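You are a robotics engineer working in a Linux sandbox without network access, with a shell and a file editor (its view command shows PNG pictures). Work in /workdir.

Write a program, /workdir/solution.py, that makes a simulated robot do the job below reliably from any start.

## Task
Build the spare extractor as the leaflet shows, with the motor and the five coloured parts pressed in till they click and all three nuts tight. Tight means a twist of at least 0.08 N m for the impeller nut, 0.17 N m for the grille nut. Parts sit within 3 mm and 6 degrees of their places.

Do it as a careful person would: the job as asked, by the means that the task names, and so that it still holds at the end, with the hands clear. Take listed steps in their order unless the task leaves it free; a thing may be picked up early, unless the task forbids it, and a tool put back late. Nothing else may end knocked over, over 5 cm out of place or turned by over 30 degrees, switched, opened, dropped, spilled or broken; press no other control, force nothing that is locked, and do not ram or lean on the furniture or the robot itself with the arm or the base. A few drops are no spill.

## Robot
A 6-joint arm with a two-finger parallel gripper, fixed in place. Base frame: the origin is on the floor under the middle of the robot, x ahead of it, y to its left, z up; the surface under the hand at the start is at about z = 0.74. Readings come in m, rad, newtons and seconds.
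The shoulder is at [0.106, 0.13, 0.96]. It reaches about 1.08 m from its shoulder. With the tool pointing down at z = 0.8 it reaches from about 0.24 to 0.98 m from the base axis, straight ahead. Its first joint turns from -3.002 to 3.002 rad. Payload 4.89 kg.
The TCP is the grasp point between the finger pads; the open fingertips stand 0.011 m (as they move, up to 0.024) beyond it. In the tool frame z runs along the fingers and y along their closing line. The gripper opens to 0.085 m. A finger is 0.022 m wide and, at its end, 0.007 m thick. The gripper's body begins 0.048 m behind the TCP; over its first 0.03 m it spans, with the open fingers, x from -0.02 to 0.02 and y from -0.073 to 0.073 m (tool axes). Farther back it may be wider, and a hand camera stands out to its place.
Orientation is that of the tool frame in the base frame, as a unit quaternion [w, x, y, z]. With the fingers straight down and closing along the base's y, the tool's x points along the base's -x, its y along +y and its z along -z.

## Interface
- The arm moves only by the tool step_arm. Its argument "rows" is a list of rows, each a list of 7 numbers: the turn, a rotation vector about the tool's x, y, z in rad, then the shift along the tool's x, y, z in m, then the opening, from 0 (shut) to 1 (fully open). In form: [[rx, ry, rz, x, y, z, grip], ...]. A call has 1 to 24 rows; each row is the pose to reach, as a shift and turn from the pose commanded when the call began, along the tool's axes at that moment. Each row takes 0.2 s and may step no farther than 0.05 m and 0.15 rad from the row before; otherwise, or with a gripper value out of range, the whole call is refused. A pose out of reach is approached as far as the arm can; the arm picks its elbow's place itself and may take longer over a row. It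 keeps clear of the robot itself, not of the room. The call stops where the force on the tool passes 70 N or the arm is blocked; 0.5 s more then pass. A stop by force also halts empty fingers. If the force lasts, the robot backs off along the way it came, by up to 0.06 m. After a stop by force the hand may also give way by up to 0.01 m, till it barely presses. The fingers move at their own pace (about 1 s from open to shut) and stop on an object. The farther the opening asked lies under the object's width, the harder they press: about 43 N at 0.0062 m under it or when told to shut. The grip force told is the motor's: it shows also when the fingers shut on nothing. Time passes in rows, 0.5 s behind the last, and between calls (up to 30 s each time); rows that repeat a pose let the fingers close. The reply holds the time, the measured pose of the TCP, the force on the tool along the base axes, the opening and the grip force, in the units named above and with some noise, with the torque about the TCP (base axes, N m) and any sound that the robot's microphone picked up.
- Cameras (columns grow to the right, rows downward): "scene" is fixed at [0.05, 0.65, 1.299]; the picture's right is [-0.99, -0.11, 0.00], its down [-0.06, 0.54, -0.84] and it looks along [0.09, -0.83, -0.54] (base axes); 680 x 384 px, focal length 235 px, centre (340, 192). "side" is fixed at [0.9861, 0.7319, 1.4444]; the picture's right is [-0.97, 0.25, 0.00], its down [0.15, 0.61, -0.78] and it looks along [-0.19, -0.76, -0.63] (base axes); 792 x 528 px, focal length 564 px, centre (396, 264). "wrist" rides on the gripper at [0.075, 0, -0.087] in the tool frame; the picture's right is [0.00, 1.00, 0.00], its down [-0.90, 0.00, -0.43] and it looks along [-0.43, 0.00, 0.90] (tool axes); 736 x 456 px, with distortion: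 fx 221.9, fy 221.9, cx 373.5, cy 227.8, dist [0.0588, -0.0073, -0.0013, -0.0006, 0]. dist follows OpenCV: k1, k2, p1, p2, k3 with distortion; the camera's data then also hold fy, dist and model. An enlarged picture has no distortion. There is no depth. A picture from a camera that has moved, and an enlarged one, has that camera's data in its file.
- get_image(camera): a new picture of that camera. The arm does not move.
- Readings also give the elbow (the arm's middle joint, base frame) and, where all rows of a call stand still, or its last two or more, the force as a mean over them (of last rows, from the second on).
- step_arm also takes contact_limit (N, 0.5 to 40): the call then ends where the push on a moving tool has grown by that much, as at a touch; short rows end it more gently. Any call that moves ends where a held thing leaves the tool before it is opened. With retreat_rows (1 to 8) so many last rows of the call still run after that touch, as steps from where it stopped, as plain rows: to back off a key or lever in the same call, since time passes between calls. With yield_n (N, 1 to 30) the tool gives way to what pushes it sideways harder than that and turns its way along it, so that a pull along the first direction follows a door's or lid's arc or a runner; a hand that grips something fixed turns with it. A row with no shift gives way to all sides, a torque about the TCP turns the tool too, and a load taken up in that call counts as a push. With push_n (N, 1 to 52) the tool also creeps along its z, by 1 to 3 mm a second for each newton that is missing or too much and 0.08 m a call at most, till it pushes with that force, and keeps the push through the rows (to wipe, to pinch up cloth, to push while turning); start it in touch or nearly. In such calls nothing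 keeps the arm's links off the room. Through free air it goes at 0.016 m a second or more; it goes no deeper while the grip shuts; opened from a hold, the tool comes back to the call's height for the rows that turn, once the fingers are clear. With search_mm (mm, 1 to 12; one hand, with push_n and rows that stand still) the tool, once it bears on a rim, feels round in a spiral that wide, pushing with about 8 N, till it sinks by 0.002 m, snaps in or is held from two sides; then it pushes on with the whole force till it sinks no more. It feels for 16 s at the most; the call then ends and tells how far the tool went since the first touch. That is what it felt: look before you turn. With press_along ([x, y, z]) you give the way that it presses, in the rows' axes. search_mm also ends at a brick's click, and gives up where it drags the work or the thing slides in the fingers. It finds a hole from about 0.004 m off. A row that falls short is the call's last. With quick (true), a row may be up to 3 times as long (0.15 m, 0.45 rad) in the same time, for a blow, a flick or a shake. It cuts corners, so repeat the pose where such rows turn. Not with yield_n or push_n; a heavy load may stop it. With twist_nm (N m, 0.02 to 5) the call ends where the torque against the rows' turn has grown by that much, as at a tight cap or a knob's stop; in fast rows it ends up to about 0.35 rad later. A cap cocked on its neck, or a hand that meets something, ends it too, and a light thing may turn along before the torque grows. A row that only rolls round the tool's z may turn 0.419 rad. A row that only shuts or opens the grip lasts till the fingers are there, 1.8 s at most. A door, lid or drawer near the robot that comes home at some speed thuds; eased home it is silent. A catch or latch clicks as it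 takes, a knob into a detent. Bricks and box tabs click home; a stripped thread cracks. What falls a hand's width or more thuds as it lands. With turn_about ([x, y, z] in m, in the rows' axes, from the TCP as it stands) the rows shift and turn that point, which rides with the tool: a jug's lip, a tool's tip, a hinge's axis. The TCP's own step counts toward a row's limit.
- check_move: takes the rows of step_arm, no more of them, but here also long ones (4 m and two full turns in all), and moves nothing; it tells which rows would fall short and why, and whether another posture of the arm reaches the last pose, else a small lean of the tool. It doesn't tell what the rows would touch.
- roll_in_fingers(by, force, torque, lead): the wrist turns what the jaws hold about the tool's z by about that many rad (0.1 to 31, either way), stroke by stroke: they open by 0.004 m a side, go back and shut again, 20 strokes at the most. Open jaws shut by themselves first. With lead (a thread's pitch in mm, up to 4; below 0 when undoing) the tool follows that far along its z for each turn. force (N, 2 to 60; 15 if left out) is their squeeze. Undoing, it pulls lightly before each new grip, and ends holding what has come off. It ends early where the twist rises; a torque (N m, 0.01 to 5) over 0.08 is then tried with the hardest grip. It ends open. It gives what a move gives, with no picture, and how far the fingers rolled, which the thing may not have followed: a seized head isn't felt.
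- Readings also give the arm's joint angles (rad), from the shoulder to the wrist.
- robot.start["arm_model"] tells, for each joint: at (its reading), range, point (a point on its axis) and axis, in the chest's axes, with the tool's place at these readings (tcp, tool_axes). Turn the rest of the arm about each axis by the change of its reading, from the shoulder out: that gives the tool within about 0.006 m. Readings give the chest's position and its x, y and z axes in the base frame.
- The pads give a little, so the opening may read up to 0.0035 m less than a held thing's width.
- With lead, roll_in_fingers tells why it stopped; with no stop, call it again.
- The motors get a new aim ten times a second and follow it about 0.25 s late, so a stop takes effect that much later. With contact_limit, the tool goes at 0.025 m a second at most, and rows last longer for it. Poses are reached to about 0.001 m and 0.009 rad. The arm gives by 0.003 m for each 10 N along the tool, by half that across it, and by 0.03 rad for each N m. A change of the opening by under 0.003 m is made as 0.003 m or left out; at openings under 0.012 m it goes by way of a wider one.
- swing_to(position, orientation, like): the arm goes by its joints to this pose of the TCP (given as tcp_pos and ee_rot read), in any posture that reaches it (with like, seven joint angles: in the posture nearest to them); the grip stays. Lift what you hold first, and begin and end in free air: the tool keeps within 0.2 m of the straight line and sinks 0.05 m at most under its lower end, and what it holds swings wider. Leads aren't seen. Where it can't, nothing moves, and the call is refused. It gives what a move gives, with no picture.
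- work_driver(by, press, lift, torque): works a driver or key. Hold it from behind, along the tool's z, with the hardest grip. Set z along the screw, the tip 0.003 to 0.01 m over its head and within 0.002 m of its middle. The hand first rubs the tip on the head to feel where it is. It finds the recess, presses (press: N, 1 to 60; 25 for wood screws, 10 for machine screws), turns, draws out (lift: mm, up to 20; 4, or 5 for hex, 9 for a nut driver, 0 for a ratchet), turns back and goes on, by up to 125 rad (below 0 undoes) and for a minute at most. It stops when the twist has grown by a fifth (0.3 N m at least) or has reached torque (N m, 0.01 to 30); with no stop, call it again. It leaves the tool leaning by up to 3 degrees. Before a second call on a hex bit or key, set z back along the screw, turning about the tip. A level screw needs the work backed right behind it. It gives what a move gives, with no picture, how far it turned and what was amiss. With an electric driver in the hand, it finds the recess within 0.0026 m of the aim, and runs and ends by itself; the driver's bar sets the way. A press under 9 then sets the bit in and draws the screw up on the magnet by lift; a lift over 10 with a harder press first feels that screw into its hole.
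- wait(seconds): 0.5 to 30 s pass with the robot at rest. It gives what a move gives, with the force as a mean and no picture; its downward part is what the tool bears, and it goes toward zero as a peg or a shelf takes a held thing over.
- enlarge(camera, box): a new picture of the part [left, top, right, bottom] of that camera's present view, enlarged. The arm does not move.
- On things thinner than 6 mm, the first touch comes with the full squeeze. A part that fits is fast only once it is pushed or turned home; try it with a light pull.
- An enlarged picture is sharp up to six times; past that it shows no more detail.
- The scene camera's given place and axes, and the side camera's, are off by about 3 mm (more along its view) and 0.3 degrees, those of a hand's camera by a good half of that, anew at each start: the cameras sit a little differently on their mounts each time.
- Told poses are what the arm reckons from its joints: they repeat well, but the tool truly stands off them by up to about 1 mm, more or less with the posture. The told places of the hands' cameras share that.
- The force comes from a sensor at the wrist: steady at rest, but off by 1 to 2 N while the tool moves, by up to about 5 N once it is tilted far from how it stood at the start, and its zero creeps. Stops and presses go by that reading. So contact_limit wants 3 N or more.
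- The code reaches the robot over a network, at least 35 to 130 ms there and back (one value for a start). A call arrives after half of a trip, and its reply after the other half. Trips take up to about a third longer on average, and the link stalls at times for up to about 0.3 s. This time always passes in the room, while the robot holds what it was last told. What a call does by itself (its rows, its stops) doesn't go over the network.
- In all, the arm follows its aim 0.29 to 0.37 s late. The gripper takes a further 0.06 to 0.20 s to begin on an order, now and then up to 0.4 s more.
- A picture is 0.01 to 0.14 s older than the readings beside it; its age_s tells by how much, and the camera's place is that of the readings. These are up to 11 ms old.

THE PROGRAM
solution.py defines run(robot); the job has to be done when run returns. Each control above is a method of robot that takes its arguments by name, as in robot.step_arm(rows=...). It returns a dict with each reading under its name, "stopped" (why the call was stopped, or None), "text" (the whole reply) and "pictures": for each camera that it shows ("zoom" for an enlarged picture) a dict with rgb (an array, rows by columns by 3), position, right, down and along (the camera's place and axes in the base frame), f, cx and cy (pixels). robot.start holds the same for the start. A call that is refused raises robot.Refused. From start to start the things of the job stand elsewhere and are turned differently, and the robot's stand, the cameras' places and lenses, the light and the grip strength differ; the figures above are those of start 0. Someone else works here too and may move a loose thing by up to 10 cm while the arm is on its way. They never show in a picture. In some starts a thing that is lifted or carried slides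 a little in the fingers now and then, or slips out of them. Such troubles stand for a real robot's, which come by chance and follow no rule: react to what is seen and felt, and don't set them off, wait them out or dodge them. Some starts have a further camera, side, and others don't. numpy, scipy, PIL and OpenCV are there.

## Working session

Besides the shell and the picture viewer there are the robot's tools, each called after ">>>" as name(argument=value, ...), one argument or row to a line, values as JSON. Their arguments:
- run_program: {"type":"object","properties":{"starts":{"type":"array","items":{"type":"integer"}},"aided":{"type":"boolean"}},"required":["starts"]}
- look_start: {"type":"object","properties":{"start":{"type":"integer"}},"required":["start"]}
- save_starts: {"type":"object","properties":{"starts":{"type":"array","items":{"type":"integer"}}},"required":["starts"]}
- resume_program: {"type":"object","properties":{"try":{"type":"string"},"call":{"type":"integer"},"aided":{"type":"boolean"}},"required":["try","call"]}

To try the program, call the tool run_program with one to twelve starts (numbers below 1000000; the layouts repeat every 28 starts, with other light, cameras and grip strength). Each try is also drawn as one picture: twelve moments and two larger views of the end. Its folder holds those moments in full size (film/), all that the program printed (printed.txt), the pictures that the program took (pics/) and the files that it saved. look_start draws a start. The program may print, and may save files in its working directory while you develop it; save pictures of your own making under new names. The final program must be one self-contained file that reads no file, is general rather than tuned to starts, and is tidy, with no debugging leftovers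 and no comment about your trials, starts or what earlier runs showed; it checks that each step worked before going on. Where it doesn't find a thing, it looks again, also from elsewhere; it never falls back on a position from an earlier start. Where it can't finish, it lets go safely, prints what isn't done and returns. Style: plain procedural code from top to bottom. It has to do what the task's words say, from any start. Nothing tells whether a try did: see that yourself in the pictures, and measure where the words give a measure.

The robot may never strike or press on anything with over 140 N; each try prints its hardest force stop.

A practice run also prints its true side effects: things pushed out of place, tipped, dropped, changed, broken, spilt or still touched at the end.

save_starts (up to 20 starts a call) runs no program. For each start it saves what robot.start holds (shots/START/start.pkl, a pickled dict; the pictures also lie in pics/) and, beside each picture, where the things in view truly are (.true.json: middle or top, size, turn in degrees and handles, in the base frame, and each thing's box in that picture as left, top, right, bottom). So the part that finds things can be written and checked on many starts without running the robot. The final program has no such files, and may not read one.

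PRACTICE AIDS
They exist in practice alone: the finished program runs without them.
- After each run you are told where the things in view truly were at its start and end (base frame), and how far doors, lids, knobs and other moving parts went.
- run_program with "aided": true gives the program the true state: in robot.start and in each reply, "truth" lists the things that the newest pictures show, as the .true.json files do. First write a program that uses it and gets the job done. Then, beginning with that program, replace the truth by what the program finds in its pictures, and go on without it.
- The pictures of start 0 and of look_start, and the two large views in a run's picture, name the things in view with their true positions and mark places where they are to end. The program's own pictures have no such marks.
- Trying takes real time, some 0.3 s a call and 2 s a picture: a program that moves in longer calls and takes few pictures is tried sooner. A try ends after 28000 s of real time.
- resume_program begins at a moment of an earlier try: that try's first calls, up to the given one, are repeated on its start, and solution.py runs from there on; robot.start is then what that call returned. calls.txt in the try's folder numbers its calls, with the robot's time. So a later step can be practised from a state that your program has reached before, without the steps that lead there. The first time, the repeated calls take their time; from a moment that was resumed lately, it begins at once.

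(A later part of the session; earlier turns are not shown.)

```bash
cd /workdir; cat src/a_base.py src/b_pictures.py src/c_space.py
```

```text
"""Builds the extractor fan that the leaflet shows.

The hand camera finds the housing and the loose parts by fitting their outlines to its pictures.
Each part is stood up if it lies, carried to its seat, lowered by touch and pressed or screwed home.
Lengths are in millimetres; a pose is a 4 x 4 matrix in the base frame.
"""
import itertools
import math
import re
from types import SimpleNamespace

import cv2
import numpy as np
from scipy.spatial.transform import Rotation

X, Y, Z = np.eye(3)
DEG = math.pi / 180

# Arm: upper arm, forearm, sideways offset of the wrist, wrist link and tool length.
UPPER, FORE, SIDE, WRIST, TOOL = 425.0, 392.0, 134.0, 100.0, 242.2
JOINT_LOW = np.array([-2.9, -0.35, 0.1, -0.4, 0.45, -3.0])
JOINT_HIGH = np.array([2.9, 1.9, 2.7, 3.3, 2.7, 3.0])
OPEN = 85.0

# Housing frame: origin in the middle of the plate's top, x along the studs, y towards the leaflet.
PLATE_HEIGHT, PLATE_HALF, STUD_X, SOCKET_HEIGHT = 59.0, 95.0, 76.0, 8.6
SOCKETS = [(-64, 72, 20.6, 8.6, 2.35), (68, -70, 13.6, 9.6, 2.35), (-66, -70, 18.6, 11.6, 2.35),
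           (0, -75, 7.4, None, 3.0), (68, 68, 10.4, None, 3.0)]

# Logarithms of red and of blue over green, less those of the bench.
TINTS = {"red": (1.15, -0.15), "orange": (0.67, -0.8), "yellow": (0.26, -0.95), "green": (-0.44, -0.52),
         "teal": (-0.69, -0.06), "blue": (-0.28, 0.39)}

# Gap between a pad and the part before the jaws shut, and least distance of the hand from other things.
ROOMS = [(7, 5), (4, 2.5), (2.2, 1), (1.5, 0.3)]

S = SimpleNamespace()


class Trouble(Exception):
    """A step did not go as planned."""


# ---------------------------------------------------------------- geometry

def unit(v):
    return v / (np.linalg.norm(v, axis=-1, keepdims=True) + 1e-12)


def shift(v):
    pose = np.eye(4)
    pose[:3, 3] = v
    return pose


def turn(rotation_vector):
    pose = np.eye(4)
    pose[:3, :3] = cv2.Rodrigues(np.asarray(rotation_vector, float))[0]
    return pose


def turn_about(point, rotation_vector):
    return shift(point) @ turn(rotation_vector) @ shift(-point)


def frame(x, y, z, origin):
    pose = np.eye(4)
    pose[:3] = np.column_stack([x, y, z, origin])
    return pose


def invert(pose):
    return frame(*pose[:3, :3], -pose[:3, 3] @ pose[:3, :3])


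def apply(pose, points):
    return np.asarray(points, float) @ pose[:3, :3].T + pose[:3, 3]


def heading(angle):
    return np.array([math.cos(angle), math.sin(angle), 0.0])


def rotation_of(pose):
    return Rotation.from_matrix(pose[:3, :3]).as_rotvec()


def gap_between(a, b):
    """Distance and angle between two poses."""
    cosine = (np.sum(a[:3, :3] * b[:3, :3]) - 1) / 2
    return np.linalg.norm(a[:3, 3] - b[:3, 3]), math.acos(min(1.0, max(-1.0, cosine)))


def circle(radius, z, count, x=0.0, y=0.0):
    angles = (np.arange(count) + 0.3) * 2 * math.pi / count
    return np.column_stack([x + radius * np.cos(angles), y + radius * np.sin(angles), np.full(count, z)])


def grid(xs, ys, zs):
    return np.array(list(itertools.product(xs, ys, zs)), float)


def solid(low, high, half_x, half_y=None, x=0.0, y=0.0, bore=0.0):
    """An upright box, or a cylinder if half_y is left out, with a bore if one is given."""
    if half_y is None:
        return [x, y, (low + high) / 2, 0, 0, (high - low) / 2, half_x, bore]
    return [x, y, (low + high) / 2, half_x, half_y, (high - low) / 2, 0, bore]


# ---------------------------------------------------------------- arm and hand

def arm_frames(joints):
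    """Elbow, the three wrist joints and the tool pose at these joint angles."""
    q1, q2, q3, q4, q5, q6 = joints
    out, side, pitch = heading(q1), heading(q1 + math.pi / 2), q2 + q3 - q4
    elbow = S.base + UPPER * (out * math.sin(q2) + Z * math.cos(q2))
    first = elbow + FORE * (out * math.sin(q2 + q3) + Z * math.cos(q2 + q3))
    second = first + SIDE * side
    third = second + WRIST * (out * math.cos(pitch) - Z * math.sin(pitch))
    tool = turn(Z * q1) @ turn(Y * pitch) @ turn(X * (math.pi / 2 - q5)) @ turn(-Z * q6) @ np.diag([-1., 1, -1, 1])
    tool[:3, 3] = third + TOOL * tool[:3, 2]
    return elbow, first, second, third, tool


def joints_for(tool):
    """Joint angles, elbow up, that reach this tool pose; None if there are none."""
    wrist = tool[:3, 3] - TOOL * tool[:3, 2] - S.base
    radius = math.hypot(wrist[0], wrist[1])
    if radius < 2 * SIDE:
        return None
    q1 = math.atan2(wrist[1], wrist[0]) - math.asin(SIDE / radius)
    out, side, along = heading(q1), heading(q1 + math.pi / 2), tool[:3, 2]
    pitch = math.atan2(-along @ out, -along[2])
    a = math.sqrt(radius ** 2 - SIDE ** 2) - WRIST * math.cos(pitch)
    b = wrist[2] + WRIST * math.sin(pitch)
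    bend = (a * a + b * b - UPPER ** 2 - FORE ** 2) / (2 * UPPER * FORE)
    if abs(bend) > 1:
        return None
    q3 = math.acos(bend)
    q2 = math.atan2(a, b) - math.atan2(FORE * math.sin(q3), UPPER + FORE * math.cos(q3))
    link = out * math.cos(pitch) - Z * math.sin(pitch)
    q6 = math.atan2(link @ tool[:3, 1], -link @ tool[:3, 0])
    joints = np.array([q1, q2, q3, q2 + q3 - pitch, math.acos(min(1.0, max(-1.0, along @ side))), q6])
    return joints if np.all(joints >= JOINT_LOW) and np.all(joints <= JOINT_HIGH) else None


def fingertip(width):
    """How far the fingertips stand beyond the TCP at this opening."""
    return math.sqrt(57 ** 2 - (width / 2 - 6) ** 2) - 33


def bar(start, end, radius, half_x):
    """Spheres (x, y, z, radius) that fill a link of the hand, given by its two ends in y and z."""
    start, end, reach = np.array(start, float), np.array(end, float), half_x - 0.8 * radius
    along = np.linspace(start, end, int(np.linalg.norm(end - start) / (1.4 * radius)) + 2)
    across = np.linspace(-reach, reach, int(2 * reach / (1.6 * radius)) + 2) if reach > 1 else [0.0]
    return [[x, y, z, radius] for x in across for y, z in along]


def hand_spheres(width):
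    """The hand at this opening as spheres in the tool frame."""
    width = round(width)
    if width not in S.hands:
        y, tip, swing = width / 2, fingertip(width), (38 - 45 * width / OPEN) * DEG
        knuckle, crank = (y + 25.5, tip - 51), (30.6 + 31.8 * math.cos(swing), -83.5 + 31.8 * math.sin(swing))
        finger = np.array([[x, y + dy, tip, 0] for x in (-11, 0, 11) for dy in (0, 7)]
                          + bar((y + 3.5, tip - 3.5), (y + 3.5, tip - 36), 3.5, 11)
                          + bar((y + 8.5, tip - 10), (y + 9, tip - 38), 4.5, 11)
                          + bar((y + 9, tip - 44), knuckle, 7, 14) + bar(knuckle, crank, 8, 14)
                          + bar(crank, (30.6, -83.5), 9, 14) + bar((y + 7.5, tip - 44.5), (13.2, -77.5), 6.5, 19.5))
        body = (bar((-30, -62), (30, -62), 14, 21) + bar((-26, -88), (26, -88), 20, 34)
                + [[0, 0, z, 44] for z in range(-125, -250, -30)]
                + [[-42, v, z, 17] for v in (-12, 12) for z in (-94, -114)]
                + [[x, v, z, 11] for v in (-7, 7) for x, z in ((72, -101), (78, -111), (93, -104), (85, -89), (55, -110))])
        S.hands[width] = np.vstack([finger, finger * [1, -1, 1, 1], body])
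    return S.hands[width]


def robot_spheres(joints, width):
    """Hand, wrist and forearm as spheres in the base frame, and the tool pose."""
    elbow, first, second, third, tool = arm_frames(joints)
    hand = hand_spheres(width)
    links = np.vstack([np.linspace(first, elbow, 9), np.linspace(1.15 * first - 0.15 * second, second, 4),
                       np.linspace(1.2 * second - 0.2 * third, third, 4)])
    return np.vstack([apply(tool, hand[:, :3]), links]), np.r_[hand[:, 3], np.full(len(links), 56.0)], tool


# ---------------------------------------------------------------- pictures

def picture_from(data, on_hand=True):
    told = frame(data["right"], data["down"], data["along"], np.array(data["position"]) * 1000)
    return SimpleNamespace(rgb=cv2.GaussianBlur(data["rgb"].astype(np.float32) + 4, (0, 0), 0.8),
                           told=told, pose=told @ S.lens if on_hand else told, tool=S.tool, width=S.width,
                           focal=np.array([data["f"], data.get("fy", data["f"])]),
                           middle=np.array([data["cx"], data["cy"]]) - 0.5, dist=data.get("dist"))


def distort(pic, x, y):
    if pic.dist is None:
        return x, y
    k1, k2, p1, p2, k3 = pic.dist
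    r2 = np.minimum(x * x + y * y, 5.0)
    k = 1 + r2 * (k1 + r2 * (k2 + r2 * k3))
    return x * k + 2 * p1 * x * y + p2 * (r2 + 2 * x * x), y * k + p1 * (r2 + 2 * y * y) + 2 * p2 * x * y


def project(pic, points):
    local = apply(invert(pic.pose), points)
    depth = np.maximum(local[..., 2], 1.0)
    return np.stack(distort(pic, local[..., 0] / depth, local[..., 1] / depth), -1) * pic.focal + pic.middle


def rays(pic, pixels):
    """Directions, in the camera's axes, of these pixels."""
    seen = (pixels - pic.middle) / pic.focal
    true = seen.copy()
    for _ in range(0 if pic.dist is None else 6):
        true += seen - np.stack(distort(pic, true[..., 0], true[..., 1]), -1)
    return np.concatenate([true, np.ones_like(true[..., :1])], -1)


def in_picture(pic, pixels, margin=1):
    return np.all((pixels >= margin) & (pixels <= np.array(pic.rgb.shape[1::-1]) - 1 - margin), -1)


def sample(image, pixels):
    return cv2.remap(image, pixels.astype(np.float32), None, cv2.INTER_LINEAR, borderMode=cv2.BORDER_REPLICATE)


def chroma(rgb):
    return np.log(rgb[..., ::2] / rgb[..., 1:2])


def lightness(rgb):
    return np.log(rgb.mean(-1))


def plan_view(pic, origin, half, step):
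    """The picture laid flat on the plane of origin: the plane's points, their pixels and their colours."""
    line = np.arange(-half, half + 0.1, step)
    x, y = np.meshgrid(line, line)
    points = apply(origin, np.stack([x, y, 0 * x], -1))
    pixels = project(pic, points)
    return points, pixels, sample(pic.rgb, pixels)


def wide_picture():
    return picture_from(note(S.robot.get_image(camera="wrist"))["pictures"]["wrist"])


def close_picture(target, radius):
    """An enlarged picture of the hand camera that shows this much around a point."""
    S.camera.pose = S.tool @ S.mount @ S.lens
    pixel = project(S.camera, target)
    size = np.array(S.camera.rgb.shape[1::-1], float)
    depth = apply(invert(S.camera.pose), target)[2]
    half = size / 2 * np.clip(radius / depth * S.camera.focal[0] / (size[1] / 2), 1 / 6, 0.9)
    pixel = np.clip(pixel, half, size - half)
    box = [int(v) for v in (*(pixel - half), *(pixel + half))]
    return picture_from(note(S.robot.enlarge(camera="wrist", box=box))["pictures"]["zoom"])


# ---------------------------------------------------------------- fitting outlines to pictures

def contrast(profile, tint):
    """How much each step outwards along these colour profiles looks like the thing's edge."""
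    light = np.gradient(lightness(profile), axis=1)
    colour = np.gradient(chroma(profile), axis=1)
    if tint == "dark":
        return light
    if tint is None:
        return np.hypot(light, 2.5 * (colour[..., 0] - colour[..., 1]))
    return -colour @ unit(np.array(tint))


def find_edges(pic, points, tangents, tint, reach):
    """For points of an outline: the plane of sight through the edge found nearby, and its weight."""
    pixels = project(pic, points)
    along = unit(project(pic, points + 0.1 * tangents) - pixels)
    across = along[:, ::-1] * [-1, 1]
    pixel_size = np.median(apply(invert(pic.pose), points)[:, 2]) / pic.focal[0]
    span = max(2.5, reach / pixel_size)
    stride = max(0.5, span / 40)
    steps = np.arange(-span - 2, span + 2.1, stride)
    lines = pixels[:, None] + steps[:, None] * across[:, None]
    profile = sum(sample(pic.rgb, lines + side * along[:, None]) for side in (-1.5, 0, 1.5)) / 3
    strength = contrast(profile, tint) / stride
    best = np.argmax(np.minimum(strength, 0.2 + 0.1 * strength) * np.exp(-0.5 * (steps / span) ** 2), axis=1)
    offset, strength = steps[best], strength[np.arange(len(best)), best]
    slope = np.gradient(profile, axis=1)
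    change = np.sum(slope ** 2, -1) + 1e-3
    if isinstance(tint, tuple):
        change -= 0.97 * (slope @ unit(np.exp(np.insert(S.bench_chroma + tint, 1, 0)))) ** 2
    for _ in range(3):
        window = change * np.exp(-0.5 * ((steps - offset[:, None]) / (1.0 + stride)) ** 2)
        offset = window @ steps / window.sum(1)
    found = pixels + offset[:, None] * across
    planes = unit(np.cross(rays(pic, found), rays(pic, found + along)))
    return planes, np.clip((strength - 0.015) / 0.035, 0, 1), pixel_size


def fit_outline(pics, outline, tint, pose, spread, reaches, screens, axes=None, calibrate=False):
    """Moves a pose till its outline lies on the pictures' edges.

    spread is the prior of the shifts (mm) and turns (rad) along axes; screens are solids that hide edges.
    With calibrate the hand camera's mount is corrected too. Returns the pose and how well it fits.
    """
    prior = 1 / (np.r_[spread, [2.0] * 3, [0.004] * 3] * np.r_[[1] * 6, [calibrate] * 6] + 1e-7) ** 2
    moved = np.r_[np.zeros(6), S.lens[:3, 3], rotation_of(S.lens)] * calibrate
    axes = np.eye(3) if axes is None else axes
    fit = SimpleNamespace(pose=pose, support=0.0, share=0.0, misfit=np.inf)
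    for reach in reaches:
        matches, total = [], 0
        for pic in pics:
            points, tangents = outline(pic, pose)
            if not len(points):
                continue
            placed = apply(pose, points)
            seen = in_picture(pic, project(pic, placed), 6) & in_sight(pic, placed, screens)
            total += len(points)
            if seen.sum() >= 5:
                edges = find_edges(pic, placed[seen], tangents[seen] @ pose[:3, :3].T, tint, reach)
                matches.append((pic, points[seen], *edges))
        if not matches:
            return fit
        for _ in range(4):
            rows, errors, weights, scales = [], [], [], []
            centre = apply(pose, np.vstack([match[1] for match in matches]).mean(0))
            for pic, points, planes, weight, pixel_size in matches:
                placed = apply(pose, points)
                local, normals = apply(invert(pic.pose), placed), planes @ pic.pose[:3, :3].T
                rows.append(np.hstack([normals @ axes, np.cross(placed - centre, normals) @ axes,
                                       -planes, -np.cross(local, planes)]))
                errors.append(np.sum(planes * local, 1))
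                weights.append(weight)
                scales.append(np.full(len(points), max(0.2, 0.6 * pixel_size)))
            rows, errors, weights, scales = (np.concatenate(v) for v in (rows, errors, weights, scales))
            trust = weights / (1 + (errors / np.maximum(scales, reach / 4)) ** 2) / (2 * scales) ** 2
            step = -np.linalg.solve(rows.T @ (rows * trust[:, None]) + np.diag(prior),
                                    rows.T @ (trust * errors) + prior * moved)
            moved += step
            pose = shift(axes @ step[:3]) @ turn_about(centre, axes @ step[3:6]) @ pose
            if calibrate:
                S.lens = S.lens @ shift(step[6:9]) @ turn(step[9:])
                for pic in pics:
                    pic.pose = pic.told @ S.lens
        fit = SimpleNamespace(pose=pose, share=len(errors) / total,
                              support=np.mean(weights * np.exp(-0.5 * (errors / (1.5 * scales)) ** 2)),
                              misfit=np.sum(np.log1p((np.where(weights > 0.3, np.minimum(abs(errors), 1), 1) / 0.12) ** 2)))
    return fit


# ---------------------------------------------------------------- free space

def pack(owners):
    """Arrays for distance queries from (pose, solids) pairs."""
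    frames = np.array([invert(pose @ shift(row[:3])) for pose, rows in owners for row in rows]).reshape(-1, 4, 4)
    sizes = np.array([row[3:] for _, rows in owners for row in rows], float).reshape(-1, 5)
    return frames, sizes


def obstacles(*ignored, more=()):
    """Everything known to stand on the bench."""
    parts = [part for part in S.parts if part.pose is not None and not any(part is p for p in (*ignored, S.held))]
    return pack([*S.fixtures, *more, *((part.pose, part.solids) for part in parts)])


def distances(points, solids):
    """Signed distance from each point to the nearest solid."""
    frames, sizes = solids
    if not len(frames):
        return np.full(len(points), 1000.0)
    x, y, z = (frames[:, :3, :3] @ points.T + frames[:, :3, 3:]).transpose(1, 0, 2)
    half_x, half_y, half_z, radius, bore = sizes.T[:, :, None]
    dx, dy, dz = abs(x) - half_x, abs(y) - half_y, abs(z) - half_z
    flat = np.sqrt(np.maximum(dx, 0) ** 2 + np.maximum(dy, 0) ** 2) + np.minimum(np.maximum(dx, dy), 0) - radius
    flat = np.maximum(flat, np.where(bore > 0, bore, -1000) - np.sqrt(x * x + y * y))
    outside = np.sqrt(np.maximum(flat, 0) ** 2 + np.maximum(dz, 0) ** 2)
    return (outside + np.minimum(np.maximum(flat, dz), 0)).min(0)


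def inside(polygon, points):
    """How far points lie inside a convex polygon, seen from above."""
    sides = unit(np.roll(polygon, -1, 0) - polygon)
    inward = sides[:, ::-1] * [-1, 1]
    return (points[..., :2] @ inward.T - np.sum(polygon * inward, 1)).min(-1)


def clearances(joints, width, solids, load=None):
    """Least gap of the robot, and of a load given in the tool frame, to the solids and walls, and to the bench."""
    points, radii, tool = robot_spheres(joints, width)
    if load is not None:
        points, radii = np.vstack([points, apply(tool, load)]), np.r_[radii, np.zeros(len(load))]
    gap = np.min(distances(points, solids) - radii)
    if S.room is not None:
        gap = min(gap, np.min(inside(S.room, points) - radii))
    return gap, np.min(points[:, 2] - radii) - S.bench


def room_at(tool, width, solids, load=None, floor=1.2):
    """Least gap at a tool pose; negative if it is out of reach or too near the bench."""
    joints = joints_for(tool)
    if joints is None:
        return -1.0
    gap, height = clearances(joints, width, solids, load)
    return gap if height >= floor else -1.0


def unscreened(eye, points, solids, margin=0.0):
    """Which points have no solid between them and the eye."""
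    sight = unit(eye - points)
    steps = np.r_[2:14:3.0, 15:110:7.0]
    steps = steps[steps < np.linalg.norm(eye - points[0]) - 20]
    probes = points[:, None] + steps[:, None] * sight[:, None]
    return distances(probes.reshape(-1, 3), solids).reshape(len(points), -1).min(1) > margin


def in_sight(pic, points, solids):
    """Which points neither the hand nor a solid hides in this picture."""
    eye, hand = pic.pose[:3, 3], hand_spheres(pic.width)
    hand = hand[hand[:, 2] > -80]
    centres, sight = apply(pic.tool, hand[:, :3]) - eye, unit(points - eye)
    along = sight @ centres.T
    miss = np.sqrt(np.maximum(np.sum(centres ** 2, 1) - along ** 2, 0))
    nearer = along < np.linalg.norm(points - eye, axis=1)[:, None] - 2
    return ~np.any(nearer & (miss < 1.2 * hand[:, 3] + 0.3), 1) & unscreened(eye, points, solids)


# ---------------------------------------------------------------- moving

def note(reply):
    if "tcp_pos" in reply:
        w, x, y, z = reply["ee_rot"]
        S.tool = frame(*Rotation.from_quat([x, y, z, w]).as_matrix().T, np.array(reply["tcp_pos"]) * 1000)
        S.joints = np.delete(reply["joint angles"], 2)
        S.width, S.force = reply["gripper_width"] * 1000, np.array(reply["ft_force"])
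        S.clicked |= any(word in reply["text"].partition("heard")[2] for word in ("snap", "click"))
    return reply


def send(path, **options):
    """Moves the tool through these poses; returns why it was stopped, if it was."""
    for first in range(0, len(path), 24):
        steps = [invert(S.tool) @ pose for pose in path[first:first + 24]]
        rows = [[float(v) for v in (*rotation_of(step), *step[:3, 3] / 1000, S.opening / OPEN)] for step in steps]
        stopped = note(S.robot.step_arm(rows=rows, **options))["stopped"]
        if stopped:
            return stopped
    return None


def straight(goal, stride=38.0):
    distance, angle = gap_between(S.tool, goal)
    count = max(1, math.ceil(max(distance / stride, angle / 0.12)))
    rotation, offset = rotation_of(goal @ invert(S.tool)), goal[:3, 3] - S.tool[:3, 3]
    return [shift(offset * i / count) @ turn_about(S.tool[:3, 3], rotation * i / count) @ S.tool
            for i in range(1, count + 1)]


def follow(path, **options):
    """Moves through free air and comes to rest."""
    stopped = send(path + path[-1:] * 2, **options)
    if stopped:
        raise Trouble(f"the arm was stopped: {stopped}")


def settle(goal, point=(0, 0, 0)):
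    """Takes out what a point that rides with the tool has missed its goal by."""
    if gap_between(S.tool, goal)[1] > 0.011:
        follow(straight(goal))
    for _ in range(3):
        miss = apply(goal, point) - apply(S.tool, point)
        if np.linalg.norm(miss * [1, 1, 0.4]) < 0.4:
            break
        follow(straight(shift(miss) @ S.tool))


def set_opening(width):
    S.opening = float(np.clip(width, 0, OPEN))
    return send([S.tool])


def joint_path(start, end, stride, angle):
    """Joint angles on the way between two postures, so close that the tool steps no farther than given."""
    coarse = [arm_frames(joints)[-1] for joints in np.linspace(start, end, 7)]
    count = max(max(d / stride, a / angle) for d, a in map(gap_between, coarse, coarse[1:]))
    return list(np.linspace(start, end, math.ceil(6.3 * count + 1e-6) + 1)[1:])


def raised(tool, height):
    """Joint angles of this pose lifted to a height, and drawn towards the robot as far as that needs."""
    inward = unit((S.base - tool[:3, 3]) * [1, 1, 0])
    for back in range(0, 400, 15):
        joints = joints_for(shift(Z * max(0, height - tool[2, 3]) + inward * back) @ tool)
        if joints is not None:
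            return joints
    return None


def route_is_clear(route, width, solids, load, margin):
    """Whether a route keeps this margin from everything, or at least grows it away from its ends."""
    ends = [(arm_frames(joints)[-1][:3, 3], min(clearances(joints, width, solids, load)))
            for joints in (route[0], route[-1])]
    for start, end in zip(route, route[1:]):
        for joints in joint_path(start, end, 12, 0.1):
            place = arm_frames(joints)[-1][:3, 3]
            needed = min([margin] + [gap - 0.7 + (margin - 4) / 100 * np.linalg.norm(place - point)
                                     for point, gap in ends])
            if min(clearances(joints, width, solids, load)) < needed:
                return False
    return True


def routes(goal):
    """Ways to a pose, each with the margin that it should keep: low and direct ones first, then detours."""
    lowest, target = min(S.tool[2, 3], goal[2, 3]), joints_for(goal)
    for margin, detour, rise in itertools.product((14, 5), (0, 60, 180), (0, 20, 40, 60, 85, 115, 150, 200, 270, 350)):
        route = [S.joints, raised(S.tool, lowest + rise), raised(goal, lowest + rise), target]
        if detour and all(joints is not None for joints in route):
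            halfway = arm_frames((route[1] + route[2]) / 2)[-1]
            route.insert(2, joints_for(shift(detour * unit((S.home - halfway[:3, 3]) * [1, 1, 0])) @ halfway))
        if all(joints is not None for joints in route):
            yield route, margin


def travel(goal, width=None):
    """Goes to a pose by a clear route; an empty hand takes the given opening on the way."""
    solids, load = obstacles(), None if S.held is None else apply(S.held.in_hand, S.held.skin)
    widths = {round(S.width), round(S.width if width is None else width)}
    for route, margin in routes(goal):
        if all(route_is_clear(route, w, solids, load, margin) for w in widths):
            S.opening = S.opening if width is None else width
            path = [arm_frames(joints)[-1] for start, end in zip(route, route[1:])
                    for joints in joint_path(start, end, 36, 0.115)]
            return follow(path or [goal])
    raise Trouble("no clear way was found")


def pointing_down(azimuth):
    """Tool axes with the fingers straight down and the camera on the side of this azimuth."""
    side = heading(azimuth)
    return frame(side, np.cross(-Z, side), -Z, np.zeros(3))


def view_pose(target, distance, directions=(-Z,), spins=range(-165, 166, 30), slack=90.0):
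    """The best free pose whose camera sees a point, as nearly as possible along one of the directions."""
    out = unit((target - S.base) * [1, 1, 0])
    options = []
    for spin, lean, aside, farther in itertools.product(spins, (0, 12, 25, 38, 50), (0, 15, 30), (0, 40, 90)):
        tool = turn(np.cross(out, Z) * lean * DEG) @ pointing_down(math.atan2(-out[1], -out[0]) + spin * DEG)
        sight = tool[:3, :3] @ [-math.sin(aside * DEG), 0, math.cos(aside * DEG)]
        tool[:3, 3] = target - sight * (distance + farther) - tool[:3, :3] @ S.mount[:3, 3]
        joints = joints_for(tool)
        off = min(math.acos(np.clip(sight @ direction, -1, 1)) for direction in directions) / DEG
        if joints is not None and off <= slack:
            effort = 3 * abs(joints - S.joints).sum()
            options.append((off + 0.2 * lean - 0.2 * aside + 0.3 * farther + effort, tool))
    solids, fixed = obstacles(), pack(S.fixtures)
    around = target + np.vstack([circle(10, 5, 4), 5 * Z])
    needed = min(5, unscreened(target + 300 * Z, around, fixed).sum())
    for _, tool in sorted(options, key=lambda option: option[0]):
        if (unscreened((tool @ S.mount)[:3, 3], around, fixed).sum() >= needed
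                and room_at(tool, OPEN, solids, floor=35) >= 20):
            return tool
    return None


def go_and_view(target, distance, **options):
    pose = view_pose(target, distance, **options)
    if pose is not None:
        travel(pose, OPEN)
    return pose is not None


def touch_down(goal, force=4, stride=1.0):
    """Creeps towards a pose; returns whether something was met on the way."""
    path = straight(goal, stride)
    stopped = send(path, contact_limit=force)
    if stopped and "as much as was asked" not in stopped:
        raise Trouble(f"the arm was stopped: {stopped}")
    return bool(stopped)
```

```bash
cd /workdir; cat src/i_do.py src/j_run.py src/debug.py
```

```text
# ---------------------------------------------------------------- taking and setting down

def held_pose(part):
    return S.tool @ part.in_hand


def back_off():
    """Goes back the way that leads into free air."""
    while S.retreat:
        follow(straight(S.retreat[0], 12))
        S.retreat.pop(0)


def check_grip(part, width):
    if not -3.8 < S.width - width < 1.5:
        raise Trouble(f"the {part.name} is not between the fingers")


def pick(part, stop):
    """Takes a part by a planned grasp, after a last look from just above it."""
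    travel(shift(stop.empty) @ stop.tool, stop.opening)
    settle(shift(stop.empty) @ stop.tool)
    pic = close_picture(middle_of(part), 1.3 * part.radius + 6)
    fit = fit_part(part, pic, part.pose, (3, 1.5, 1), found_solids(part), (2, 2, 0.3, 0, 0, 0.05))
    grip = apply(invert(part.pose) @ stop.tool, Z * fingertip(stop.width))
    offset = (apply(fit.pose, grip) - apply(part.pose, grip)) * [1, 1, 0]
    TRACE("hover", part.name, part, pic, fit, offset)
    if fit.seen > 0.25 and (fit.likeness < 0.5 or fit.quality < 0.4 * part.bar or np.linalg.norm(offset) > 4):
        raise Trouble(f"the {part.name} has moved")
    tool = shift(offset) @ stop.tool
    S.retreat, S.release, S.unloaded = [shift(stop.empty) @ tool], stop.opening, S.force
    if touch_down(shift(unit(stop.empty) * 2) @ tool, 8, 4):
        raise Trouble(f"the hand met something on its way to the {part.name}")
    settle(tool)
    set_opening(stop.width - 7)
    follow([S.tool])
    TRACE("grip", part.name, S.width, stop.width, S.force)
    check_grip(part, stop.width)
    part.in_hand, S.held, S.grip = invert(stop.tool) @ stop.pose, part, S.width
    S.retreat = [shift(stop.loaded) @ tool]
    back_off()
    check_grip(part, stop.width)


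def see_in_hand(part):
    """Measures how a part sits between the fingers."""
    pose = held_pose(part)
    pic = close_picture(apply(pose, part.middle), 1.2 * part.radius + 4)
    screens, axes = obstacles(), S.tool[:3, :3]
    firm = fit_part(part, pic, pose, (2, 1, 0.7), screens, (0.8, 0.15, 0.15, 0.004, 0.012, 0.012), axes)
    loose = fit_part(part, pic, pose, (6, 3, 1.5, 0.7), screens, (4, 0.3, 4, 0.004, 0.2, 0.012), axes)
    for name, fit in (("firm", firm), ("loose", loose)):
        d = invert(S.tool) @ fit.pose @ invert(part.in_hand); c = apply(part.in_hand, part.middle)
        TRACE(name, part.name, part, pic, fit, apply(d, c) - c, rotation_of(d) / DEG, round(fit.misfit))
    fit = loose if loose.misfit < 0.6 * firm.misfit - 15 else firm
    if fit.support > 0.3:
        part.in_hand = invert(S.tool) @ fit.pose


def let_go(part, stop):
    """Eases the push, opens the jaws and draws the hand back."""
    ease_off()
    part.pose, part.found, S.held = held_pose(part), True, None
    S.retreat, S.release = [shift(stop.empty) @ S.tool], stop.opening
    set_opening(stop.opening)
    back_off()


def ease_off():
    """Lifts the tool's aim till it barely presses."""
    for _ in range(4):
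        excess = S.force - S.unloaded
        excess[2] = max(0, excess[2] - 2)
        if np.linalg.norm(excess) < 2.5:
            break
        send([shift(excess * [0.08, 0.08, 0.33]) @ S.tool] * 3)


def height_over(tool):
    return S.tool[2, 3] - tool[2, 3]


def lower(tool, force=4):
    """Goes straight down by touch to the level of a tool pose; returns how far above it something was met."""
    touch_down(shift(-(height_over(tool) + 3) * Z) @ S.tool, force)
    return height_over(tool)


def set_down(part, stop):
    """Sets the held part down on the bench."""
    travel(shift(stop.loaded) @ stop.tool)
    check_grip(part, stop.width)
    see_in_hand(part)
    tool = stop.pose @ invert(part.in_hand)
    if room_at(tool, S.width, obstacles(), floor=0.3) < 1:
        tool = stop.tool
    S.retreat, S.release = [shift(stop.loaded) @ tool], stop.opening
    follow(straight(S.retreat[0]))
    if not touch_down(shift(6 * Z) @ tool, 6, 4):
        settle(shift(6 * Z) @ tool)
    S.unloaded = S.force
    height = lower(tool)
    TRACE("setdown", part.name, height)
    if height > 8:
        raise Trouble(f"the {part.name} met something above the bench")
    let_go(part, stop)
    part.pose = resting(part, stop.pose, middle_of(part))


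# ---------------------------------------------------------------- building in

def push(force, rows=6, **options):
    """Presses straight down with the tool."""
    down = [float(v) for v in -S.tool[2, :3]]
    stopped = send([S.tool] * rows, push_n=force, press_along=down, **options)
    TRACE("push", force, S.tool[:3, 3] - S.housing[:3, 3], S.force, stopped)


def seat_in_view(part, stop):
    """The pose of a part's seat as the hand camera sees the housing from here."""
    radius = 105 if part.seats[0][:2] == (0, 0) or part.torque else 45
    pic = close_picture(apply(S.housing, [*stop.seat[:2], 0]), radius)
    screens = [(held_pose(part), part.solids)]
    fit = fit_housing([pic], S.housing, (2, 1, 0.7), (1, 1, 0.15, 0, 0, 0.002), more=screens)
    pose = fit.pose @ invert(S.housing) @ stop.pose
    TRACE("seat", part.name, f"sup {fit.support:.2f} share {fit.share:.2f}", pose[:3, 3] - stop.pose[:3, 3])
    return pose if fit.support > 0.4 else stop.pose


def feel_in(part, tool):
    """Rubs the held part round under a light push till it sinks, and lowers it on; returns the height that is left."""
    centre, rim, down = S.tool, height_over(tool), [float(v) for v in -S.tool[2, :3]]
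    for radius in (1.0, 1.6, 2.3, 3.0):
        ring = [radius * heading(angle) for angle in np.arange(12) * 30 * DEG]
        level = shift(Z * height_over(centre)) @ centre
        send([shift(offset) @ level for offset in ring], push_n=5, press_along=down)
        TRACE("rub", part.name, radius, height_over(tool), S.tool[:2, 3] - centre[:2, 3], S.force)
        if height_over(tool) < rim - 3:
            break
    ease_off()
    lower(tool, 6)
    TRACE("feel", part.name, height_over(tool), S.tool[:2, 3] - tool[:2, 3], rotation_of(tool @ invert(S.tool)) / DEG, S.force)
    return height_over(tool)


def insert(part, stop):
    """Brings the held part into its socket or on to its pin; returns the tool pose at which it would be home."""
    travel(shift(stop.loaded + Z * (part.entry + 4)) @ stop.tool)
    check_grip(part, stop.width)
    see_in_hand(part)
    above = shift(Z * (part.entry + 4))
    tool = stop.pose @ invert(part.in_hand)
    if room_at(tool, stop.opening, obstacles()) < 0.3 or joints_for(shift(stop.loaded) @ above @ tool) is None:
        raise Trouble(f"the {part.name} has slid too far in the fingers")
    follow(straight(shift(stop.loaded) @ above @ tool))
    S.retreat, S.release = [above @ tool, shift(stop.loaded) @ above @ tool], stop.opening
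    follow(straight(shift(unit(stop.loaded) * 8) @ above @ tool, 12))
    seat = stop.pose if part.name.count("grille") else seat_in_view(part, stop)
    for x, y in ((0, 0), (0, 0), (1.2, 0), (-1.2, 0), (0, 1.2), (0, -1.2), (2.5, 0), (-2.5, 0)):
        see_in_hand(part)
        tool = shift(S.tool[:3, :2] @ [x, y] * [1, 1, 0]) @ seat @ invert(part.in_hand)
        settle(above @ tool, part.in_hand[:3, 3])
        S.unloaded = S.force
        height = touched = lower(tool)
        if part.ends and not S.clicked:
            push(18)
            height = height_over(tool)
        before = np.inf
        while not part.ends and part.snug < height < before - 1:
            before, height = height, feel_in(part, tool)
        ease_off()
        TRACE("insert", part.name, x, y, touched, height, S.tool[:2, 3] - tool[:2, 3], S.force)
        if S.clicked or height < part.snug:
            return shift((S.tool - tool)[:3, 3] * [1, 1, 0]) @ tool, touched
        follow(straight(shift(Z * max(0, touched - part.entry)) @ above @ tool, 5))
    raise Trouble(f"the {part.name} did not go in")


def pressing_pose(point, opening):
    """A free tool pose whose fingertips rest on a point."""
    solids, options = obstacles(), []
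    for azimuth, tilt in itertools.product(np.arange(0, 360, 15) * DEG, (0, 8, 16, 24)):
        tool = pointing_down(azimuth) @ turn(Y * tilt * DEG)
        tool[:3, 3] = point - apply(tool, [-11 * np.sign(tool[2, 0].round(2)), 0, fingertip(opening)])
        joints = joints_for(shift(Z * 35) @ tool)
        if joints is not None and joints[2] > 0.25:
            options.append((tilt + abs(joints - S.joints).sum(), tool))
    for _, tool in sorted(options, key=lambda option: option[0]):
        if min(room_at(shift(Z * lift) @ tool, opening, solids) for lift in (12, 25)) > 3:
            return tool
    raise Trouble("there is no room to press")


def feel_top(part, seat):
    """Sets the fingertips on a part's top; returns the tool pose that they would have if it were home."""
    opening = 0 if part.ends else 17
    tool = pressing_pose(apply(seat, Z * part.solids[0][2] * 2), opening)
    travel(shift(Z * 35) @ tool, opening)
    S.retreat, S.release = [shift(Z * 35) @ tool], opening
    follow(straight(shift(Z * 13) @ tool, 12))
    settle(shift(Z * 13) @ tool)
    S.unloaded = S.force
    return tool, lower(tool)


def press_home(part, seat):
    """Presses on a part's top till it clicks."""
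    tool, height = feel_top(part, seat)
    TRACE("top", part.name, height, S.clicked)
    for force in (20, 26, 32, 38, 45, 52):
        if S.clicked and height < 2:
            break
        push(force)
        height = height_over(tool)
    ease_off()
    back_off()
    TRACE("pressed", part.name, height, S.clicked)
    if not S.clicked or height > 2:
        raise Trouble(f"the {part.name} did not click")


def screw_home(part, tool):
    """Turns a nut that stands on its thread till it is tight; tool is the hand's pose when it is home."""
    height, stops, S.held = height_over(tool), 0, None
    for _ in range(9):
        reply = note(S.robot.roll_in_fingers(by=25, force=15, torque=part.torque, lead=0.8))
        S.opening = S.width
        rolled = float(re.search(r"fingers rolled: ([-\d.]+)", reply["text"]).group(1))
        height = max(0.3, height - 0.8 * rolled / (2 * math.pi))
        TRACE("roll", part.name, rolled, height, S.tool[:3, 3] - tool[:3, 3], reply["stopped"])
        stops = stops + 1 if "torque asked for" in (reply["stopped"] or "") else 0
        if stops > 1 and rolled < 0.6:
            return
        settle(shift(Z * height) @ tool)
    raise Trouble(f"the {part.name} did not get tight")


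def build_in(part, stop):
    """Sets the held part into the housing and makes it fast."""
    S.clicked = False
    tool, touched = insert(part, stop)
    seat = tool @ part.in_hand
    if part.ends == "chamfer" and touched < 2 and not S.clicked:
        part.in_hand, part.evidence = end_for_end(part, part.in_hand), 3.0
        raise Trouble(f"the {part.name} is upside down")
    if part.torque:
        screw_home(part, tool)
    let_go(part, stop)
    part.pose, part.seat = seat, stop.seat


def make_sure(part):
    """Presses a part home that has to click, and feels whether a nut is down."""
    if part.clicks:
        press_home(part, part.pose)
    elif part.torque:
        tool, height = feel_top(part, part.pose)
        back_off()
        TRACE("top", part.name, height)
        if height > 1.8:
            raise Trouble(f"the {part.name} is not down")


# ---------------------------------------------------------------- the job

def begin(robot):
    S.robot, S.hands, S.lens, S.clicked, S.held, S.room, S.fixtures = robot, {}, np.eye(4), False, None, None, []
    S.base = (np.array(robot.start["chest position"]) + robot.start["arm_model"]["point"][0]) * 1000
    S.bench, S.opening, S.parts, S.retreat, S.unloaded = 740.0, OPEN, parts_in_order(), [], np.zeros(3)
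    note(robot.start)
    S.camera = picture_from(robot.start["pictures"]["wrist"])
    S.mount, S.home = invert(S.tool) @ S.camera.told, S.tool[:3, 3]


def recover():
    """Gets the hand empty and into free air after a step has failed."""
    part = S.held
    if part is not None and S.width < S.grip - 1.5:
        part.pose, part.found, part.evidence, S.held = resting(part, np.eye(4), S.tool[:3, 3]), False, 0.0, None
    if S.retreat:
        ease_off()
        if S.held is None:
            set_opening(S.release)
        back_off()
    if S.held is not None:
        S.patience, spots = 400, free_spots(part, S.tool[:3, 3])
        stop = next(bench_stations(part, S.tool, part.in_hand, S.grip, spots, round(held_pose(part)[2, 2])), None)
        if stop is None:
            raise Trouble(f"there is no room to set the {part.name} down")
        set_down(part, stop)


def install(part):
    """Brings a part from where it lies into its seat, and begins anew where a step fails."""
    setbacks = 0
    for _ in range(20):
        try:
            recover()
            SAVE(part.name + str(_))
            if part.seat is None:
                inspect(part)
                start, goal = choose_move(part)
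                TRACE("move", part.name, part.evidence, start.tool[2, 2], start.width, start.opening, goal.seat, start.empty, goal.loaded)
                pick(part, start)
                (build_in if goal.seat else set_down)(part, goal)
            if part.seat is not None:
                make_sure(part)
                part.done = True
                return
        except (Trouble, S.robot.Refused) as trouble:
            print(trouble)
            TRACE("TROUBLE", trouble)
            setbacks += 1
            if setbacks > 5:
                break
    raise Trouble(f"the {part.name} could not be built in")


def stand_clear():
    """Sets down what the hand still holds and lifts it clear."""
    for _ in range(3):
        try:
            recover()
            travel(arm_frames(raised(S.tool, S.bench + 300))[-1])
            return
        except (Trouble, S.robot.Refused) as trouble:
            print(trouble)


def run(robot):
    begin(robot)
    try:
        survey_room()
        search(S.parts)
        for part in S.parts:
            install(part)
    except (Trouble, robot.Refused) as trouble:
        print(trouble)
    stand_clear()
    missing = [part.name for part in S.parts if not part.done]
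    print("Not done: " + ", ".join(missing) if missing else "The extractor is built.")


# ================= development layer =================
import pickle, traceback, copy as _copy, time as _time
np.set_printoptions(precision=2, suppress=True, linewidth=200)
_TN=['terminal block','humidity sensor','timer module','pilot lamp','motor capacitor','fan motor','inlet ring','fan impeller','impeller nut','fan grille','grille nut','grille nut']
_lines, _crops, _states = [], [], {}
def _truth_error(part, pose):
    i = [p is part for p in S.parts].index(True); c = apply(pose, part.middle)
    T = [np.array(t['centre']) * 1000 - c for t in (getattr(S.robot, 'truth', None) or []) if t['name'] == _TN[i]]
    return min(T, key=np.linalg.norm) if T else None
def _crop(pic, part, pose, text, size=200):
    pts, _ = part_outline(part, pic, pose); px = project(pic, apply(pose, pts)); c = project(pic, apply(pose, part.middle))
    h = max(14, 1.5 * part.radius / grain_of(pic, pose[:3, 3])); k = size / (2 * h)
    M = np.array([[k, 0, size / 2 - k * c[0]], [0, k, size / 2 - k * c[1]]]); im = cv2.warpAffine(pic.rgb, M, (size, size))[..., ::-1].clip(0, 255).astype(np.uint8).copy()
    for p in (px @ M[:, :2].T + M[:, 2])[::2]: cv2.circle(im, (int(round(p[0])), int(round(p[1]))), 1, (255, 0, 255), -1)
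    cv2.putText(im, text, (2, 12), 0, .4, (0, 255, 255), 1); return im
def TRACE(kind, *a):
    n = len(S.robot.log) - 1
    if len(a) > 3 and hasattr(a[3], 'support'):
        name, part, pic, fit = a[:4]
        _crops.append((n, kind, name, _crop(pic, part, fit.pose, f'{n} {kind[:5]} {name[:9]} {fit.support:.2f}')))
        a = (name, f"q {getattr(fit,'quality',0):.2f} sup {fit.support:.2f} like {getattr(fit,'likeness',0):.2f} out {getattr(fit,'outside',0):.2f} seen {getattr(fit,'seen',0):.2f} up {fit.pose[2,2]:.2f} grain {grain_of(pic,fit.pose[:3,3]):.2f} err", _truth_error(part, fit.pose), *a[4:])
    _lines.append(f'{n} {kind} ' + ' '.join(f'{v:.2f}' if isinstance(v, float) else str(v) for v in a))
def SAVE(name):
    _states[name] = (len(S.robot.log) - 1, pickle.dumps({k: v for k, v in vars(S).items() if k not in ('robot', 'camera', 'hands')}))
class _Rec:
    def __init__(self, robot):
        self._r = robot; self.start = robot.start; self.Refused = robot.Refused; self.log = [('start', {}, self._strip(robot.start))]; self.truth = robot.start.get('truth')
    def _strip(self, r):
        r = dict(r)
        if r.get('pictures'): r['pictures'] = {k: {a: b for a, b in c.items() if a != 'rgb'} for k, c in r['pictures'].items()}
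        return r
    def __getattr__(self, name):
        def call(**kw):
            r = getattr(self._r, name)(**kw); self.log.append((name, kw, self._strip(r))); self.last = r
            if r.get('pictures') and 'truth' in r: self.truth = r['truth']
            if r.get('stopped') and 'as was asked' not in r['stopped']: TRACE('STOPPED', r['stopped'])
            if 'heard' in r.get('text', ''): TRACE('HEARD', r['text'].partition('heard')[2].split('\n')[0])
            return r
        return call
_run = run
def run(robot):
    rec = _Rec(robot); t = _time.process_time()
    try:
        _run(rec)
    except Exception:
        print(traceback.format_exc()[-500:])
    print('calls', len(rec.log), 'pictures', sum(bool(l[2].get('pictures')) for l in rec.log), 'robot time', max(l[2].get('time_s',0) for l in rec.log), 'cpu', round(_time.process_time() - t))
    if type(robot).__name__ != 'Replay':
        pickle.dump(rec.log, open('log.pkl', 'wb')); pickle.dump(_states, open('states.pkl', 'wb')); open('trace.txt', 'w').write('\n'.join(_lines) + '\n')
        pickle.dump([(n, k, m, cv2.imencode('.jpg', im)[1]) for n, k, m, im in _crops], open('crops.pkl', 'wb'))
```

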